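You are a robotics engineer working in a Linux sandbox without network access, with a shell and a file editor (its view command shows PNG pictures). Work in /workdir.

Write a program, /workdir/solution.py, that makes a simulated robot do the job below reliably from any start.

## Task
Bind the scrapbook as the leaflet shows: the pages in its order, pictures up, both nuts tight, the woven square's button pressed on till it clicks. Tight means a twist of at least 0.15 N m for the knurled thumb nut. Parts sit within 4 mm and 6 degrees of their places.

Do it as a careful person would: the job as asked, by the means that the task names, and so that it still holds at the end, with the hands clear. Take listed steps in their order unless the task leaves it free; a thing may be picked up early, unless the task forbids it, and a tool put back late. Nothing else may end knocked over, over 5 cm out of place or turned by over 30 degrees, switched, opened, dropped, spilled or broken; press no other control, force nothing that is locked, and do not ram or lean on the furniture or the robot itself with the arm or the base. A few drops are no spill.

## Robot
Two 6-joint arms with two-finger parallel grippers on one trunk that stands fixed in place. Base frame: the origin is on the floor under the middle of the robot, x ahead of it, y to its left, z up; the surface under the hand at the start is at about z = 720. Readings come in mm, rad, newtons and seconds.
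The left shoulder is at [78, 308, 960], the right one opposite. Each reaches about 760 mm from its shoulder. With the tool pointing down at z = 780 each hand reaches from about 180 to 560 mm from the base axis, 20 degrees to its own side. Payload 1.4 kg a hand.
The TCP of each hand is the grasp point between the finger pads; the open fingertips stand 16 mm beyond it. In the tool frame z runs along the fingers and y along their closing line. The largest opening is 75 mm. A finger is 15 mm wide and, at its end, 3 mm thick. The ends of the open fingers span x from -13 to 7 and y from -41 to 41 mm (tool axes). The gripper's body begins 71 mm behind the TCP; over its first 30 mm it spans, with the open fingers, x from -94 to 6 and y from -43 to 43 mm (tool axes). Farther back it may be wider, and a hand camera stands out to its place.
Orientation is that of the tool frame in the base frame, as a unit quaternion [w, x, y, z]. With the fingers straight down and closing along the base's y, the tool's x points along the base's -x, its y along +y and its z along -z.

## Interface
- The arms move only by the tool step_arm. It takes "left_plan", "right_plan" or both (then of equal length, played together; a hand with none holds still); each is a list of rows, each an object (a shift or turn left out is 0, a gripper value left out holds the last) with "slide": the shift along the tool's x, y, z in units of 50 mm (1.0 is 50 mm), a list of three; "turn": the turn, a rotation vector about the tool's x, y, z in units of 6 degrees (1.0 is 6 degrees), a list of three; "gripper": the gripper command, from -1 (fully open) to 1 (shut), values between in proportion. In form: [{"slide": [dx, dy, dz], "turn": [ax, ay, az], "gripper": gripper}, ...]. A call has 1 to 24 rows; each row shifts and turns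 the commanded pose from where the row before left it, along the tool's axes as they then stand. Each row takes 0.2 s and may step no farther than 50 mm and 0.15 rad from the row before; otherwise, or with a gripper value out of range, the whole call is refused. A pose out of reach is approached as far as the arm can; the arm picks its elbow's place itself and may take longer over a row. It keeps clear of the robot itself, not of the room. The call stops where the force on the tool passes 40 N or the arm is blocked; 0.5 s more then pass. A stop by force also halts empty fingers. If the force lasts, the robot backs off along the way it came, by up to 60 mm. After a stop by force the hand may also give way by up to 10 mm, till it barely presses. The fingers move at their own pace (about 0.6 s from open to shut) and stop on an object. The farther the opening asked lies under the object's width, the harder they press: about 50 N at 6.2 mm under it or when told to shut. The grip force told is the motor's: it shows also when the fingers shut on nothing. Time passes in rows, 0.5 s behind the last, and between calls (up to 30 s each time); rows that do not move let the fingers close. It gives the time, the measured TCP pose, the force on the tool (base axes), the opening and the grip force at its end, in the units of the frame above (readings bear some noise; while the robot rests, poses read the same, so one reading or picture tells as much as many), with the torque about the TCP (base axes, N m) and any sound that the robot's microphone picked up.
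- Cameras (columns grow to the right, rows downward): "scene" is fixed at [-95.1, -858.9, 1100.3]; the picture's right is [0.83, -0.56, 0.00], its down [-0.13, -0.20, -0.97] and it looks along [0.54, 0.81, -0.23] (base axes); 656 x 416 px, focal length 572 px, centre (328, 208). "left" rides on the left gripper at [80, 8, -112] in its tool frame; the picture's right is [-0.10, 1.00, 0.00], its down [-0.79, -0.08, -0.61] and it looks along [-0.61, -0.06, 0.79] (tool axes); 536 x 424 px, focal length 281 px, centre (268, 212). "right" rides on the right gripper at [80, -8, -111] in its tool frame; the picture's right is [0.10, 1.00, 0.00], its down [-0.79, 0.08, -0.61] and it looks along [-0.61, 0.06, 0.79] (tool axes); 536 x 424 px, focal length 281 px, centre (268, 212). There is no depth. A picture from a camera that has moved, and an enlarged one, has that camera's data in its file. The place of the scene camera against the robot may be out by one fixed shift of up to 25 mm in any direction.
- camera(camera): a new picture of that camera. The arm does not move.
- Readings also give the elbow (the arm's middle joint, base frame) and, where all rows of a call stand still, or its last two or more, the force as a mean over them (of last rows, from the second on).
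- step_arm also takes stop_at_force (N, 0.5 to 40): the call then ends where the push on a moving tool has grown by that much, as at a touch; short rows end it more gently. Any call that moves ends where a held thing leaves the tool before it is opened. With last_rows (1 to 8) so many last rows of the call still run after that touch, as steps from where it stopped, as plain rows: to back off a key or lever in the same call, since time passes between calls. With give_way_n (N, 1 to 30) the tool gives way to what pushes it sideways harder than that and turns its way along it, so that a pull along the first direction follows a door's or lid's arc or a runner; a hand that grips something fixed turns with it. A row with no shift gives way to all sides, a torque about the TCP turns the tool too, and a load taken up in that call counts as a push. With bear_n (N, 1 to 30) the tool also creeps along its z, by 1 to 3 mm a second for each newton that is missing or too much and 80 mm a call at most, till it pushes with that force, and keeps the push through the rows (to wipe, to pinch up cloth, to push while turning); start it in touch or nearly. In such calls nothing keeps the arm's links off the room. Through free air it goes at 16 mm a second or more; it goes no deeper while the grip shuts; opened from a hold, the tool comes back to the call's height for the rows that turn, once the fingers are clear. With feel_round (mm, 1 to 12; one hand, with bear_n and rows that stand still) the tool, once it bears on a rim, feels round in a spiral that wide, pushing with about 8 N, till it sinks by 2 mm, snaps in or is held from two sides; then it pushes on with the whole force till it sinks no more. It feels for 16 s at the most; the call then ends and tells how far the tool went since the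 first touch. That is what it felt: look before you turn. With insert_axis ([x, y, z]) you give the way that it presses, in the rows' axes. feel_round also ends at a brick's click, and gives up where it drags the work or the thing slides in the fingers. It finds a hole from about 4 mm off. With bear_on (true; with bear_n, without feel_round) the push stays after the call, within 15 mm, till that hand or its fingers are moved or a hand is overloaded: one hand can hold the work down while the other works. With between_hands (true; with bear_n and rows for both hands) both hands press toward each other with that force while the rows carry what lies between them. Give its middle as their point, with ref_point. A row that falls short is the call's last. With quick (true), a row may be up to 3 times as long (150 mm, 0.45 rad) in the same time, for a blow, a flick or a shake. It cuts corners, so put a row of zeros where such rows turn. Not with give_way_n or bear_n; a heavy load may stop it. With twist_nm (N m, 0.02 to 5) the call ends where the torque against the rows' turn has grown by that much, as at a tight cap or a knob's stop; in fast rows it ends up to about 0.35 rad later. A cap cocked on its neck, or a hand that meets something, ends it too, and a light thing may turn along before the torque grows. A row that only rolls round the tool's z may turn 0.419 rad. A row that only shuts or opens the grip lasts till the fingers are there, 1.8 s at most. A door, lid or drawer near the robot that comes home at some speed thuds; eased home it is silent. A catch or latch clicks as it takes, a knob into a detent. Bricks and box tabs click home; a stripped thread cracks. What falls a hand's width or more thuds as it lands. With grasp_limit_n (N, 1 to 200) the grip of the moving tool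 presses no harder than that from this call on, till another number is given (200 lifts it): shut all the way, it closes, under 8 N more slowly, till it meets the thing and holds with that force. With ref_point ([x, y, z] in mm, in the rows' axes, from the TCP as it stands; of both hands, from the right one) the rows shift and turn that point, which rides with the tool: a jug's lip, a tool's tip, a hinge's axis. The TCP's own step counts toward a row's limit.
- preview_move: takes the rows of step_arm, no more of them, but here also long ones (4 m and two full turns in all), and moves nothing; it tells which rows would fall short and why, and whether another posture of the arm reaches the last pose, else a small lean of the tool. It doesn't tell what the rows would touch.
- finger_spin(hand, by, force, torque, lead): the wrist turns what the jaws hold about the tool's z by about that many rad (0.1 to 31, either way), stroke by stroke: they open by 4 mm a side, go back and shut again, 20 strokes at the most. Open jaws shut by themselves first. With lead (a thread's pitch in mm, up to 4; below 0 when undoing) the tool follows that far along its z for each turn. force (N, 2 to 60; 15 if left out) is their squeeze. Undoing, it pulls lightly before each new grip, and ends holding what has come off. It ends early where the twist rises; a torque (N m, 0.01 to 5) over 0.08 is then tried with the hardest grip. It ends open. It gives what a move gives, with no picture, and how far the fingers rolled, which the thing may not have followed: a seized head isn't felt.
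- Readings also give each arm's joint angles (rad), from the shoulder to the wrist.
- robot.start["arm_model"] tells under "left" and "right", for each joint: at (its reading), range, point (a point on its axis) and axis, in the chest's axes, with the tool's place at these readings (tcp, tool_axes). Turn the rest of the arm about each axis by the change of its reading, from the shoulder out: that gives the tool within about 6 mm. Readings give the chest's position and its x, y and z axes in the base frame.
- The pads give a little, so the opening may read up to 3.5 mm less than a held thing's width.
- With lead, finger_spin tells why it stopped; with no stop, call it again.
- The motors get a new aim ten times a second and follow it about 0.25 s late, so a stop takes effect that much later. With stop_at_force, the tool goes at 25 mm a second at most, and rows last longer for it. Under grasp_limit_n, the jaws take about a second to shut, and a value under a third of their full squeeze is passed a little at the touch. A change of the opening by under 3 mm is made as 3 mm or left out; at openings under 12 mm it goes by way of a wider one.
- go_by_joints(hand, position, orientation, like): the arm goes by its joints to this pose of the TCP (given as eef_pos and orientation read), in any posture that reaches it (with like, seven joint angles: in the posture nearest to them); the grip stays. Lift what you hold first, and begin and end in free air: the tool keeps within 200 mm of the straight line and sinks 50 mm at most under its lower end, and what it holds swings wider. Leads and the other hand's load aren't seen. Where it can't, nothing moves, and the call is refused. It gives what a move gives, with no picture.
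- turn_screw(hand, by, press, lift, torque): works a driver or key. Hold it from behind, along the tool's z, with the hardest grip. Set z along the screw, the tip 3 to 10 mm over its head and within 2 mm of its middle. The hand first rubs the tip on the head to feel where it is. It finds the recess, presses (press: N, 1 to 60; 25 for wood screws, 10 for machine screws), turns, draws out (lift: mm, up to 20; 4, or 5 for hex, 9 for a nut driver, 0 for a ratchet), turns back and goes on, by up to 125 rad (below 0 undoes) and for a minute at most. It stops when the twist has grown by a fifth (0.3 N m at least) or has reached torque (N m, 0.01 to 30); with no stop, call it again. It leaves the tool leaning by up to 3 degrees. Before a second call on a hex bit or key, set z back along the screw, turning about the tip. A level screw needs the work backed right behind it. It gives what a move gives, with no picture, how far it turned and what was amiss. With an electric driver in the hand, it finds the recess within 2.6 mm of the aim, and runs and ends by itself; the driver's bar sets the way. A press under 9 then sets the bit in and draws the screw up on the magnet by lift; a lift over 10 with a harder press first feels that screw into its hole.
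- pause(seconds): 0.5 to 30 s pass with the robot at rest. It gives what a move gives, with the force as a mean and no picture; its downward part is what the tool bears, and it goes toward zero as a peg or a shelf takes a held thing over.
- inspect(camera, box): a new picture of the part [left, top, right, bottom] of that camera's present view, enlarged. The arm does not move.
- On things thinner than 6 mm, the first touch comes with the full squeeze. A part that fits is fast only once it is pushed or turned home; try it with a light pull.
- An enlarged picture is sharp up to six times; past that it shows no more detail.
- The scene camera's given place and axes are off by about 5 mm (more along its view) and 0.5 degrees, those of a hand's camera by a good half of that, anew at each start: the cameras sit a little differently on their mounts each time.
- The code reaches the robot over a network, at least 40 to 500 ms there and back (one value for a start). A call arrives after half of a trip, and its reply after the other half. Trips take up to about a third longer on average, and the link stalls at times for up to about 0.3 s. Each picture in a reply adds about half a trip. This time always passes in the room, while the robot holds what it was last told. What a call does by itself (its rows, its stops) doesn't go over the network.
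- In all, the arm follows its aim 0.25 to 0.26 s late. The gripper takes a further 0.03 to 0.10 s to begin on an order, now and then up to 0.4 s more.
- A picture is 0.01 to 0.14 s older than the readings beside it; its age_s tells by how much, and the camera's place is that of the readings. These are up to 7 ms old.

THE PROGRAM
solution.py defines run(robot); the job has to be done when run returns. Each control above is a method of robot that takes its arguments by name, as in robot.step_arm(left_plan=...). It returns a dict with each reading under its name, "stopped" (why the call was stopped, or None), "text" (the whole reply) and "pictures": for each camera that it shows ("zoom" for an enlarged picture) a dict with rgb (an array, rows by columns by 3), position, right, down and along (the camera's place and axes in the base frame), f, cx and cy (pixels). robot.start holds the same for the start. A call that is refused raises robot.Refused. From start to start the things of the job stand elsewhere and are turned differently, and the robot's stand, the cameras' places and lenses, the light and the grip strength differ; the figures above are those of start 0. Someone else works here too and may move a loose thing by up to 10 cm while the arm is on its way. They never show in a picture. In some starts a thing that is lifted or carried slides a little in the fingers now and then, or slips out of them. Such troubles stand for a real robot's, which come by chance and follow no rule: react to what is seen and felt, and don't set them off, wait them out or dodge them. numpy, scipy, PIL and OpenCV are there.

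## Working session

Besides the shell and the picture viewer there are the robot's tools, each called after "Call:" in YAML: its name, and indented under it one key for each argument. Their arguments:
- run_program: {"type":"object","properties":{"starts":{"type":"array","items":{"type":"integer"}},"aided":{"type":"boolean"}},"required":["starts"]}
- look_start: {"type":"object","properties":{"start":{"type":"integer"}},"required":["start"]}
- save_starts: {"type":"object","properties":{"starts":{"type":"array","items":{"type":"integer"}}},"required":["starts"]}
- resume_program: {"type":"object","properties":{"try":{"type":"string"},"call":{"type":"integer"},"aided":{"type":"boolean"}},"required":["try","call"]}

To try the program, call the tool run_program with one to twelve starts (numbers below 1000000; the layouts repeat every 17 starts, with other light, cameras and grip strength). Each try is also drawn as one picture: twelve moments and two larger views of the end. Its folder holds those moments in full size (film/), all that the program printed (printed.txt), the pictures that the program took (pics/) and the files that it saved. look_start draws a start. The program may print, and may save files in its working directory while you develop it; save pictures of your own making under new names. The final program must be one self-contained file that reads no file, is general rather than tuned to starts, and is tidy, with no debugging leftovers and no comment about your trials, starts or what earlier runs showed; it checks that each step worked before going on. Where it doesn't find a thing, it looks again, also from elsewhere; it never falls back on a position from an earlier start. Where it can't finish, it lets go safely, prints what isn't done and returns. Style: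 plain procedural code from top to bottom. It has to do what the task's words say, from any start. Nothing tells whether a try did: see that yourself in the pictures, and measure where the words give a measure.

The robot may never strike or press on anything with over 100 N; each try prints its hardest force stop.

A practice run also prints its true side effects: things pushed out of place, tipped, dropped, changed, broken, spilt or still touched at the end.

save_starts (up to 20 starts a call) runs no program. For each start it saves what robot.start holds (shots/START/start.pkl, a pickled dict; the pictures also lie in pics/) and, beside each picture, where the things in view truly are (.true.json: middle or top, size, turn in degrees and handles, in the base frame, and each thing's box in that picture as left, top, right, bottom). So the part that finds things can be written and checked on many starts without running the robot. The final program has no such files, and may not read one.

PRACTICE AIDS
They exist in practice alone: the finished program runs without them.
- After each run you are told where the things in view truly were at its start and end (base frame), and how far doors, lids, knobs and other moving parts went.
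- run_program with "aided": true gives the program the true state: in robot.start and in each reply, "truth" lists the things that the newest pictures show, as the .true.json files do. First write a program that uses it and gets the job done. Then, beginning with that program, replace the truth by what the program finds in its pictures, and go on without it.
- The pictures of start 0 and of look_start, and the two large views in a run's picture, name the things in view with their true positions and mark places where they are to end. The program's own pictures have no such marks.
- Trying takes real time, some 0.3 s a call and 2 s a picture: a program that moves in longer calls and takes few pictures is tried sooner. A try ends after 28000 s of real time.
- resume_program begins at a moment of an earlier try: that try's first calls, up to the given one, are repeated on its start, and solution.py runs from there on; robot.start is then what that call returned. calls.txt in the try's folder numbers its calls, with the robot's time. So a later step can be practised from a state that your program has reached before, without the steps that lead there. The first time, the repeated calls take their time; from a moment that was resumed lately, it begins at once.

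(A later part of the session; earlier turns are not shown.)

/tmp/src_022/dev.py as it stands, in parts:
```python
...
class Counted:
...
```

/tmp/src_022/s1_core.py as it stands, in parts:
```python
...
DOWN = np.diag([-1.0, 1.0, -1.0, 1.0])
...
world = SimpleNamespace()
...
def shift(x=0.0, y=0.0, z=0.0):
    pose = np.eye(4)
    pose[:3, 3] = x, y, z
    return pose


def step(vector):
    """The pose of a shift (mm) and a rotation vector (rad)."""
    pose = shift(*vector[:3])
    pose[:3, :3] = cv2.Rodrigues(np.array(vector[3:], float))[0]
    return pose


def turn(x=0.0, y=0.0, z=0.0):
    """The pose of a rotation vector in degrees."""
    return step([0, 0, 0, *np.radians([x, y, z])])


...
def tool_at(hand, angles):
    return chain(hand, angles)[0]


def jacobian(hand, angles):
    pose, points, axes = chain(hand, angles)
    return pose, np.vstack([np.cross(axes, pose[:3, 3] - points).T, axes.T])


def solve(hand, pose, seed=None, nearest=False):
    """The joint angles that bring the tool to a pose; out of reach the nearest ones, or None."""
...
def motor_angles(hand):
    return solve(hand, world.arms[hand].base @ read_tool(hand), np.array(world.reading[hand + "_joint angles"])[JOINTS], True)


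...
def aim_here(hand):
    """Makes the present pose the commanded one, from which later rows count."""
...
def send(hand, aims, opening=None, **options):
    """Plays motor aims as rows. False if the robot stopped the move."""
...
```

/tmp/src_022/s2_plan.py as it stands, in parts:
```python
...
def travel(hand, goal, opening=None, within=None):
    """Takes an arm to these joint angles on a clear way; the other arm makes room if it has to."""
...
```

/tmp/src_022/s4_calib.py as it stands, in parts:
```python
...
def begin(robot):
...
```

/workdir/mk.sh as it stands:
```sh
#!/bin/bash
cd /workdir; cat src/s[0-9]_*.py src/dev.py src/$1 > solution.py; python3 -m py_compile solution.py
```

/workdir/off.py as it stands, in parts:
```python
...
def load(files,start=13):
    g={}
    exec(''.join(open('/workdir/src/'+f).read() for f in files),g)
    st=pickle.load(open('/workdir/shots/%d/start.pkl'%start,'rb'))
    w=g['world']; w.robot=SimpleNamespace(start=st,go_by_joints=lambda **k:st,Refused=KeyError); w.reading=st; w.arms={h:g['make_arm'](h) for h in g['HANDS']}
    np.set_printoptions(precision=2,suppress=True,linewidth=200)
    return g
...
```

View /tmp/m.png

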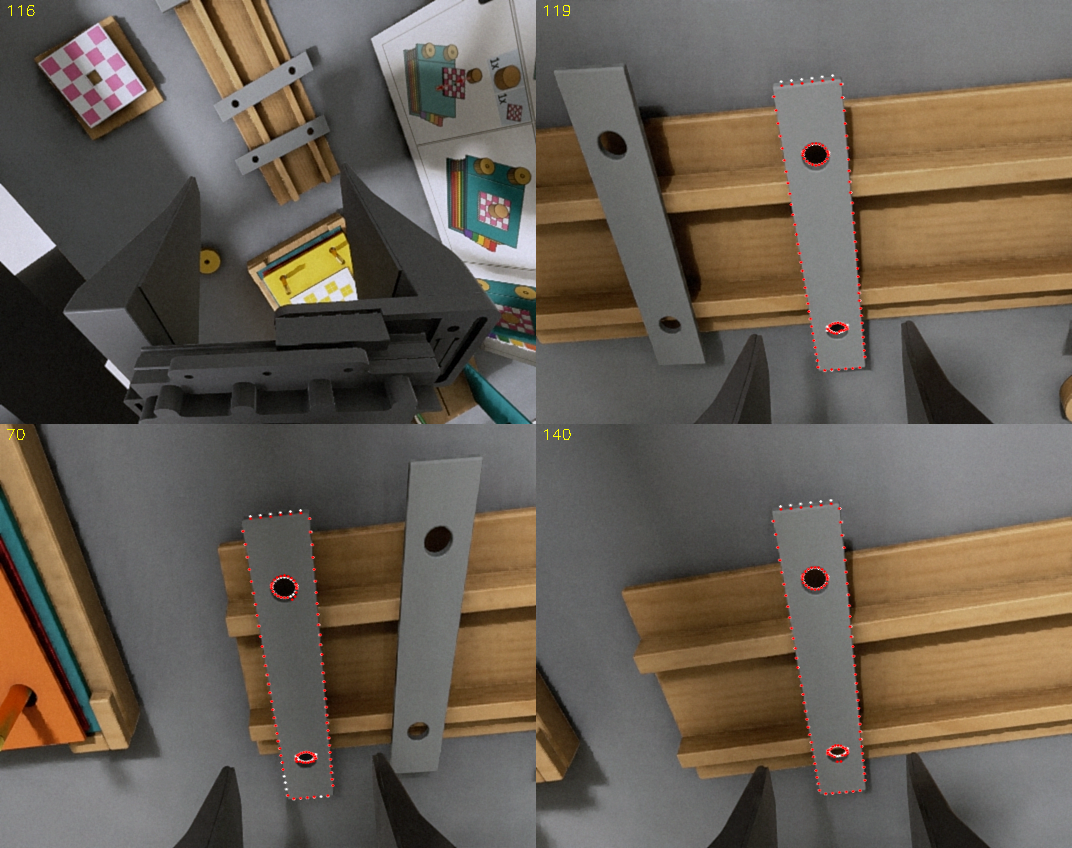

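```bash
cd /workdir && python3 - <<'E'
import pickle,numpy as np
np.set_printoptions(precision=1,suppress=True,linewidth=200)
L=pickle.load(open('runs/022_start1/log.pkl','rb'))
prev={}
for h,aim,q,J,F,T,t in L:
    if h in prev and 572<t<592: print(h[0],'%.1f'%t,'daim',1e3*(aim-prev[h][0]),'dq',1e3*(q-prev[h][1]),'aim-q',1e3*(aim-q))
    prev[h]=(aim,q)
for n in 'cal red yellow end'.split():
    d=pickle.load(open('runs/022_start1/ck_%s.pkl'%n,'rb'))[0]
    for h,a in d['arms'].items(): print(n,h,1e3*a.friction,1e3*a.sag)
E
```

```text
l 573.3 daim [-505.6  121.8   74.  -357.7 -341.4 1457.1] dq [-501.9   95.6   79.4 -356.2 -328.8 1437.2] aim-q [ -9.4   8.9 -18.   16.2  -7.6  -0.9]
l 574.0 daim [ -2.2 -15.6 -15.8  13.8  -1.6 -15.8] dq [-2.2 -2.9 -0.6  4.5  1.6 -0.3] aim-q [ -9.4  -3.8 -33.1  25.5 -10.8 -16.3]
l 574.8 daim [-1.3 15.4 -4.   4.  -2.3 -3.7] dq [ -2.    2.4 -10.    6.6  -2.6  -7.8] aim-q [ -8.6   9.2 -27.1  22.9 -10.4 -12.1]
l 575.6 daim [ -0.5 -15.9  -4.    4.   -1.2   8.4] dq [ 0.5 -1.5 -4.6  2.6 -2.3  4.6] aim-q [ -9.6  -5.2 -26.4  24.3  -9.4  -8.4]
l 576.4 daim [-0.7 15.9 -3.7  3.1  8.8 -8.9] dq [-1.7  0.9 -0.3  0.2  1.5 -1.8] aim-q [ -8.5   9.7 -29.9  27.1  -2.1 -15.5]
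l 577.2 daim [  7.2 -16.3  -3.6   3.   -9.1  -1.7] dq [ 4.1 -1.4  0.1  0.5 -1.4  0.2] aim-q [ -5.4  -5.2 -33.5  29.7  -9.8 -17.3]
l 579.1 daim [   4.1   77.5   47.7 -105.7    9.    11.4] dq [  3.5  62.   34.1 -99.6   2.2   1.2] aim-q [ -4.7  10.3 -20.   23.5  -3.   -7.1]
l 579.9 daim [ -7.3   0.4 -27.   23.5  -8.3   1.2] dq [ -4.3   3.1 -12.2  13.5  -4.9   0.1] aim-q [ -7.7   7.6 -34.8  33.4  -6.4  -6. ]
l 580.7 daim [ 14.7 -32.6  -2.3   2.8  17.3   0.1] dq [ 8.  -6.7 -7.1  3.  10.9  3.1] aim-q [ -1.1 -18.3 -29.9  33.2  -0.   -9. ]
l 581.5 daim [-15.1  32.1  24.8   1.6 -16.9   3.1] dq [ -4.1   5.    4.9   7.1 -11.1   1. ] aim-q [-12.1   8.8  -9.9  27.6  -5.8  -6.9]
l 582.3 daim [ -1.3 -14.8 -24.6 -23.   14.  -10.9] dq [ -1.4  -1.8  -2.8 -14.3  11.4  -2.5] aim-q [-12.   -4.1 -31.7  18.8  -3.2 -15.3]
l 583.1 daim [ -0.7  14.5  12.   22.8 -13.6   9.3] dq [-3.2  0.4 -0.2 11.5 -8.3  1.6] aim-q [ -9.5  10.  -19.4  30.   -8.6  -7.6]
l 584.6 daim [ 13.9  36.5  19.4 -63.3   5.2   1.6] dq [  6.3  38.8  11.5 -48.5  -0.2   2.3] aim-q [ -1.9   7.6 -11.5  15.2  -3.2  -8.3]
l 585.5 daim [-13.4 -30.6 -23.8  18.9  -0.2 -10.7] dq [-5.9 -2.7 -1.6  6.9  0.1 -3.9] aim-q [ -9.4 -20.3 -33.7  27.2  -3.4 -15.2]
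l 586.2 daim [ 12.   29.9  -0.8 -17.9   0.1   9.1] dq [  3.7   2.3  -2.4 -11.6  -0.2   3.7] aim-q [ -1.1   7.4 -32.2  20.9  -3.2  -9.8]
l 587.0 daim [-11.7 -29.7  11.2  17.3  -0.2  -9.2] dq [-3.2 -1.6 -1.   5.2  0.5 -1.2] aim-q [ -9.6 -20.8 -20.   33.1  -3.9 -17.8]
l 587.8 daim [10.8 14.5 11.8  1.2  0.5 -1.1] dq [ 6.3  0.9  5.1  8.5  2.1 -1.9] aim-q [ -5.   -7.2 -13.3  25.8  -5.5 -16.9]
l 588.6 daim [-11.  -14.4 -23.2 -15.5  -5.3  10. ] dq [ -6.4  -3.2  -1.6 -12.3  -7.6   0.2] aim-q [ -9.6 -18.3 -34.9  22.5  -3.2  -7.2]
l 591.6 daim [0. 0. 0. 0. 0. 0.] dq [ 2.6 -2.4 -9.5  2.9  0.7  4.5] aim-q [-12.2 -16.  -25.4  19.6  -3.9 -11.7]
cal left [ 5. 14.  7.  5.  9.  7.] [0. 0. 0. 0. 0. 0.]
cal right [ 5. 14.  7.  5.  9.  7.] [0. 0. 0. 0. 0. 0.]
red left [ 3.4 13.4  5.4  6.7  6.8  7.6] [ 0.  -0.3 -0.3 -2.8  2.1  2.5]
red right [ 4.1 12.1  9.1  5.6  6.8  7.3] [-0.5 -3.5  1.6 -2.8 -1.9  0. ]
yellow left [ 3.6 14.1  9.5  4.5  4.3  9.2] [ -5.7  -6.4 -22.9  24.3  -1.9  -6.5]
yellow right [ 2.7 10.4  8.7  6.2  5.4  6.3] [-2.2 -1.6  0.8 -4.  -0.7 -2.8]
end left [ 4.2 15.1 12.9 12.5  4.6  9.8] [-0.8 -3.  -3.4  1.  -1.3 -0.7]
end right [3.9 8.3 9.5 7.1 4.6 7. ] [ 0.5 -4.6 -5.   6.4 -0.6 -0.6]
```

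```bash
cd /workdir && python3 - <<'E'
import pickle,numpy as np
np.set_printoptions(precision=0,suppress=True,linewidth=200)
for r in ('022_start1','022_start0'):
  L=pickle.load(open('runs/%s/log.pkl'%r,'rb'))
  for H in ('left','right'):
    X=[(t,aim-q,J@(aim-q)) for h,aim,q,J,F,T,t in L if h==H]
    for i in range(0,len(X),14):
        c=X[i:i+14]; print(r,H[0],'%4.0f-%4.0f'%(c[0][0],c[-1][0]),1e3*np.mean([x[1] for x in c],0),np.mean([x[2] for x in c],0)*[1,1,1,1e3,1e3,1e3])
E
```

```text
022_start1 l    4- 205 [ 2. -1. -2.  0.  0.  1.] [-0. -1.  1. -4. -2. -1.]
022_start1 l  211- 281 [ 1.  9.  1. -8.  3.  4.] [-1. -0. -4.  3. -0.  3.]
022_start1 l  291- 354 [ 0.  8. -6. -4.  1.  2.] [ 2. -1. -2. -1. -2.  2.]
022_start1 l  355- 404 [  4.  17.   8. -18.   4.   4.] [-2.  0. -9.  7.  1.  1.]
022_start1 l  408- 447 [  5.   6.  12. -12.  -0.   4.] [-3.  0. -5.  4.  4. -1.]
022_start1 l  451- 535 [-0. 17. -8. -1. -9. -6.] [-0. -0. -5. -2. 10. -5.]
022_start1 l  566- 583 [ -8.  -1. -24.  25.  -5. -12.] [ 4.  0.  5. -3.  2. -5.]
022_start1 l  585- 662 [ -5.  -7. -16.  19.  -3.  -8.] [ 4.  0.  6. -2. -4. -4.]
022_start1 l  663- 718 [ 1.  5.  3. -5. -1. -1.] [-1.  0. -2.  1.  3. -2.]
022_start1 l  720- 833 [ 1.  2.  1. -3.  1.  4.] [-0. -1. -1. -2. -2.  2.]
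022_start1 l  834- 866 [ 3.  8.  3. -8.  1.  2.] [-1. -0. -4.  3.  1. -0.]
022_start1 l  868- 868 [  0. -20.  -9.   7.   1.   1.] [  3.  -3.  10. -16. -15.   1.]
022_start1 r    6- 152 [-2.  3. -4.  1. -1. -0.] [ 1.  0. -0.  1. -2. -1.]
022_start1 r  153- 190 [ 1. -5.  0. -5. -2.  1.] [ 1.  0.  2.  2. -9.  0.]
022_start1 r  192- 274 [ -2. -10.  -5.   0.   2.  -1.] [  3.  -1.   3.  -2. -15.  -1.]
022_start1 r  277- 507 [-0.  1. -1. -3.  2. -1.] [ 1. -0.  0. -2. -5.  0.]
022_start1 r  508- 554 [-1.  1.  0. -1.  1. -5.] [ 0. -0. -0. -2. -4.  2.]
022_start1 r  556- 647 [-2. -7. -6.  2.  0. -2.] [  2.  -1.   3.  -0. -12.  -0.]
022_start1 r  658- 762 [ 2. -1. -4.  4.  6. -0.] [ 1. -0.  1. -5. -3. -0.]
022_start1 r  762- 803 [  3.  -3. -10.  11.  -1.   4.] [ 1.  1.  3.  1. -1. -2.]
022_start1 r  805- 852 [  1. -10.  -6.  11.   6.  -8.] [  1.  -0.   3.  -5. -10.   6.]
022_start0 l    5- 244 [ 2. -2.  2. -1.  1. -1.] [-1. -1.  1. -3. -1. -3.]
022_start0 l  250- 284 [ 1. -2.  7. -7.  2.  3.] [-1.  0. -1.  0. -3.  2.]
022_start0 l  290- 354 [  4.  21.  19. -25.  12.  10.] [ -2.   2. -14.  15.  -2.   7.]
022_start0 l  356- 484 [  5.  12.   3. -11.   6.   6.] [-1. -1. -6.  6. -4.  0.]
022_start0 l  486- 527 [  3.  22.   6. -15.   7.   6.] [ -1.   1. -11.  11.   3.   6.]
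022_start0 l  532- 591 [ -2.  25.  25. -36.  11.   8.] [  1.   4. -18.  14.  -1.  11.]
022_start0 l  592- 672 [ -7.   6.  26. -29.   6.   0.] [ 2.  4. -9.  6. -4.  8.]
022_start0 l  683- 747 [-13.  17.  -1. -14.   1. -10.] [ 4.  5. -6.  5.  1.  4.]
022_start0 l  748- 770 [-13.  18.   1. -17.   5.  -7.] [ 4.  6. -7.  8. -2.  9.]
022_start0 r    8- 173 [ 2.  1. -1. -2.  0.  2.] [ 1.  1.  0.  0. -5.  1.]
022_start0 r  176- 225 [ 3. -2. -2. -4. -2.  5.] [ 1.  1.  2.  1. -4.  0.]
022_start0 r  227- 414 [  6. -10.  -1.  -2.   2.   6.] [  2.   1.   3.  -4. -11.   1.]
022_start0 r  415- 652 [ 4. -2. -3. -7. -2.  9.] [ 1.  1.  2.  2. -6. -0.]
022_start0 r  653- 708 [ 9.  1. -6. -3. -0.  8.] [ 2.  2.  1.  0. -2.  3.]
022_start0 r  711- 767 [  4. -11.  -8.   0.  10.   3.] [  4.  -0.   4. -10. -17.   0.]
```

```bash
cd /workdir && cat > src/t_drift.py <<'E'
def run(robot):
    begin(Counted(robot)); h='left'
    travel(h, solve(h, shift(400,250,930) @ turn(y=-15) @ DOWN)); aim_here(h)
    q0 = world.arms[h].aim.copy(); A=np.array([10,35,25,20,20,20])*1e-3
    def centre(name):
        qs=[]
        for s in (1,-1):
            send(h,[q0+s*A*k for k in (.7,1.4,1.4,1.05,.7,.35,0,0)]); qs.append(motor_angles(h))
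        print(name, (jacobian(h,q0)[1]@(np.mean(qs,0)-q0))*[1,1,1,1e3,1e3,1e3], 'band', 500*(qs[0]-qs[1]), '%.0f'%world.reading['time'])
    T=tool_at(h,q0)
    centre('start'); centre('again')
    def cyc(d,calls,n):
        q1=solve(h,T@step(d),q0)
        for _ in range(calls): send(h,[q1,q0]*n)
    cyc([10,0,0,0,0,0],24,1); centre('24 calls x 2 rows 10mm')
    cyc([10,0,0,0,0,0],4,12); centre('4 calls x 24 rows 10mm')
    cyc([.5,0,0,0,0,0],24,1); centre('24 calls x 2 rows .5mm')
    cyc([40,0,0,0,0,0],4,12); centre('4 calls x 24 rows 40mm')
    cyc([0,0,0,0,0,.12],4,12); centre('4 calls x 24 rows turn')
    cyc([20,0,0,0,0,.12],2,12); centre('2 calls x 24 rows both')
    t=world.reading['time']; R=tool_at(h,q0); x,y,z,w=Rotation.from_matrix(R[:3,:3]).as_quat()
    world.reading=world.robot.go_by_joints(hand=h,position=list(R[:3,3]),orientation=[w,x,y,z],like=world.reading[h+'_joint angles'])
    print(world.reading['time']-t, world.reading['text'][:200]); centre('resync'); centre('again')
E
./mk.sh t_drift.py
```

```text
(no output)
```

Call:
run_program:
  starts: [0,1]

```text
start 0: the program ran to its end; ended at 203 s after 87 calls; force stops 0; side effects: none; picture: runs/023_start0/film.png
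truly, at the start (base frame, mm): red scrapbook page middle [466.0, -358.0, 797.0], turned 180.0 degrees; spine spacer middle [435.0, 170.0, 735.0], turned -91.0 degrees; orange scrapbook page middle [298.0, -358.0, 797.0], turned 180.0 degrees; spine spacer middle [435.0, 126.0, 735.0], turned -90.0 degrees; yellow scrapbook page middle [382.0, -358.0, 797.0], turned 180.0 degrees; spine spacer middle [435.0, 82.0, 735.0], turned -89.0 degrees; green scrapbook page middle [424.0, -358.0, 797.0], turned -180.0 degrees; spine spacer middle [435.0, 38.0, 735.0], turned -91.0 degrees; purple scrapbook page middle [340.0, -358.0, 797.0], turned -180.0 degrees; spine spacer middle [435.0, -6.0, 735.0], turned -90.0 degrees; scrapbook front cover middle [505.0, -358.0, 792.0], turned 180.0 degrees; woven square middle [320.0, 147.0, 737.0], turned -86.0 degrees; wooden button middle [560.0, 172.0, 725.0], turned -17.0 degrees; knurled thumb nut middle [311.0, -205.0, 726.0], turned 41.0 degrees; yellow bead middle [280.0, -563.0, 727.0], turned 0.0 degrees; yellow bead middle [280.0, -613.0, 727.0], turned 0.0 degrees
truly, at the end (base frame, mm): red scrapbook page middle [466.0, -358.0, 797.0], turned 180.0 degrees; spine spacer middle [435.0, 170.0, 735.0], turned -91.0 degrees; orange scrapbook page middle [298.0, -358.0, 797.0], turned 180.0 degrees; spine spacer middle [435.0, 126.0, 735.0], turned -90.0 degrees; yellow scrapbook page middle [382.0, -358.0, 797.0], turned 180.0 degrees; spine spacer middle [435.0, 82.0, 735.0], turned -89.0 degrees; green scrapbook page middle [424.0, -358.0, 797.0], turned -180.0 degrees; spine spacer middle [435.0, 38.0, 735.0], turned -91.0 degrees; purple scrapbook page middle [340.0, -358.0, 797.0], turned -180.0 degrees;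 spine spacer middle [435.0, -6.0, 735.0], turned -90.0 degrees; scrapbook front cover middle [505.0, -358.0, 792.0], turned 180.0 degrees; woven square middle [320.0, 147.0, 737.0], turned -86.0 degrees; wooden button middle [560.0, 172.0, 725.0], turned -17.0 degrees; knurled thumb nut middle [311.0, -205.0, 726.0], turned 41.0 degrees; yellow bead middle [280.0, -563.0, 727.0], turned 0.0 degrees; yellow bead middle [280.0, -613.0, 727.0], turned 0.0 degrees
start [-0.74  0.28 -1.14  0.57  2.03  2.17] band [ 2.54 15.11  3.48 10.91  6.2   8.43] 11
again [-0.7   0.03 -1.24  4.79  5.15  0.71] band [ 3.29 13.19  5.17 10.05  6.24  7.21] 16
24 calls x 2 rows 10mm [-0.15  0.13 -1.23 -1.87  4.15 -2.21] band [ 2.46 11.1   8.17  7.68  3.6   8.57] 53
4 calls x 24 rows 10mm [-0.45  0.83 -0.99  3.08  3.15 -1.54] band [ 3.13 12.26  6.88  9.22  6.32  7.  ] 81
24 calls x 2 rows .5mm [ 0.89 -0.17  0.89  0.02 -2.95 -1.  ] band [2.22 8.28 9.43 3.92 2.15 7.43] 118
4 calls x 24 rows 40mm [-0.7   0.53 -0.47 -1.    2.16 -1.08] band [ 3.46 13.61  4.47  9.    4.47  6.46] 146
4 calls x 24 rows turn [-0.35  0.48  0.17 -1.16  2.17 -0.06] band [ 4.04 12.77  5.26  9.36  6.68  7.77] 175
2 calls x 24 rows both [ 0.36  0.52 -0.45  1.66  5.16  1.34] band [ 4.79 13.62  7.27  9.64  7.26  7.56] 191
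1.200000000000017 time: 192.4
left_eef_pos: [401.9, 251.3, 932.4]
left_orientation: [0.133, 0.002, 0.991, -0.002]
left_contact_force: [1.0, 0.6, 0.4]
left_torque: [0.0, -0.03, 0.0]
left_grip_width: 74.9
left_gripper_fo
resync [ 0.4  -0.03  0.22 -0.33 -0.93  1.06] band [ 4.66 10.89  7.75  8.11  8.03  9.25] 198
again [-0.5   0.13 -0.6  -0.93  4.03 -2.05] band [ 2.28 12.32  5.51 11.67  6.44 10.13] 203

start 1: the program ran to its end; ended at 173 s after 87 calls; force stops 0; side effects: none; picture: runs/023_start1/film.png
truly, at the start (base frame, mm): red scrapbook page middle [416.0, -308.0, 797.0], turned 180.0 degrees; spine spacer middle [385.0, 220.0, 735.0], turned -91.0 degrees; spine spacer middle [385.0, 176.0, 735.0], turned -90.0 degrees; yellow scrapbook page middle [332.0, -308.0, 797.0], turned -180.0 degrees; spine spacer middle [385.0, 132.0, 735.0], turned -89.0 degrees; green scrapbook page middle [374.0, -308.0, 797.0], turned -180.0 degrees; spine spacer middle [378.0, 81.0, 735.0], turned -92.0 degrees; purple scrapbook page middle [290.0, -308.0, 797.0], turned -180.0 degrees; spine spacer middle [385.0, 44.0, 735.0], turned -90.0 degrees; scrapbook front cover middle [455.0, -308.0, 792.0], turned -180.0 degrees; woven square middle [270.0, 197.0, 737.0], turned -86.0 degrees; wooden button middle [465.0, 230.0, 725.0], turned -165.0 degrees; knurled thumb nut middle [259.0, 16.0, 726.0], turned -52.0 degrees; knurled thumb nut middle [558.0, 247.0, 726.0], turned 136.0 degrees; scrapbook back cover middle [345.0, -83.0, 756.0], turned -90.0 degrees; scrapbook leaflet middle [593.0, -84.0, 853.0], turned -89.0 degrees
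truly, at the end (base frame, mm): red scrapbook page middle [416.0, -308.0, 797.0], turned 180.0 degrees; spine spacer middle [385.0, 220.0, 735.0], turned -91.0 degrees; spine spacer middle [385.0, 176.0, 735.0], turned -90.0 degrees; yellow scrapbook page middle [332.0, -308.0, 797.0], turned -180.0 degrees; spine spacer middle [385.0, 132.0, 735.0], turned -89.0 degrees; green scrapbook page middle [374.0, -308.0, 797.0], turned -180.0 degrees; spine spacer middle [378.0, 81.0, 735.0], turned -92.0 degrees; purple scrapbook page middle [290.0, -308.0, 797.0], turned -180.0 degrees; spine spacer middle [385.0, 44.0, 735.0], turned -90.0 degrees; scrapbook front cover middle [455.0, -308.0, 792.0], turned -180.0 degrees; woven square middle [270.0, 197.0, 737.0], turned -86.0 degrees; wooden button middle [465.0, 230.0, 725.0], turned -165.0 degrees; knurled thumb nut middle [259.0, 16.0, 726.0], turned -52.0 degrees; knurled thumb nut middle [558.0, 247.0, 726.0], turned 136.0 degrees; scrapbook back cover middle [345.0, -83.0, 756.0], turned -90.0 degrees; scrapbook leaflet middle [593.0, -84.0, 853.0], turned -89.0 degrees
start [-0.29  0.23 -1.14  0.26  4.   -2.92] band [ 2.66 12.87  7.23  9.18  4.97  5.63] 9
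again [-1.09 -0.02 -0.58  0.85  3.99  0.13] band [ 2.52 14.21  5.45  9.23  2.04  6.88] 13
24 calls x 2 rows 10mm [-0.65  0.12 -1.2   1.05  5.03 -1.76] band [ 4.85 11.06  8.52  9.24  8.69  8.37] 42
4 calls x 24 rows 10mm [-0.69  0.39 -0.54 -2.33  2.89  1.8 ] band [ 1.02 12.97  6.36  9.09  6.78  4.72] 68
24 calls x 2 rows .5mm [-0.19  0.53 -0.48 -1.85  2.91 -2.19] band [ 2.51 13.4   7.23  7.55  5.26  6.39] 96
4 calls x 24 rows 40mm [-0.81  0.48 -0.14 -0.79  5.03 -3.05] band [ 3.56 12.82  4.56 11.14  6.84 10.29] 122
4 calls x 24 rows turn [-1.11  0.93  0.25 -1.97 -0.08 -1.2 ] band [ 3.93 10.94  5.38  6.94  5.93  4.6 ] 148
2 calls x 24 rows both [-0.41  0.84 -0.66 -1.86  0.93 -2.2 ] band [ 2.67 11.73  4.73  7.82  6.12  8.38] 163
0.8000000000000114 time: 163.8
left_eef_pos: [403.2, 250.1, 935.9]
left_orientation: [0.139, 0.005, 0.99, -0.004]
left_contact_force: [-1.2, 0.5, 1.2]
left_torque: [-0.03, -0.04, -0.06]
left_grip_width: 74.9
left_grippe
resync [-0.1   0.43  0.08 -0.13  0.91  0.05] band [ 3.23 10.51  7.62  6.16  5.94  6.98] 168
again [-1.05  0.47 -1.17  2.04  8.01 -1.64] band [ 5.96 15.24  2.84  7.7   8.39  9.48] 172
```

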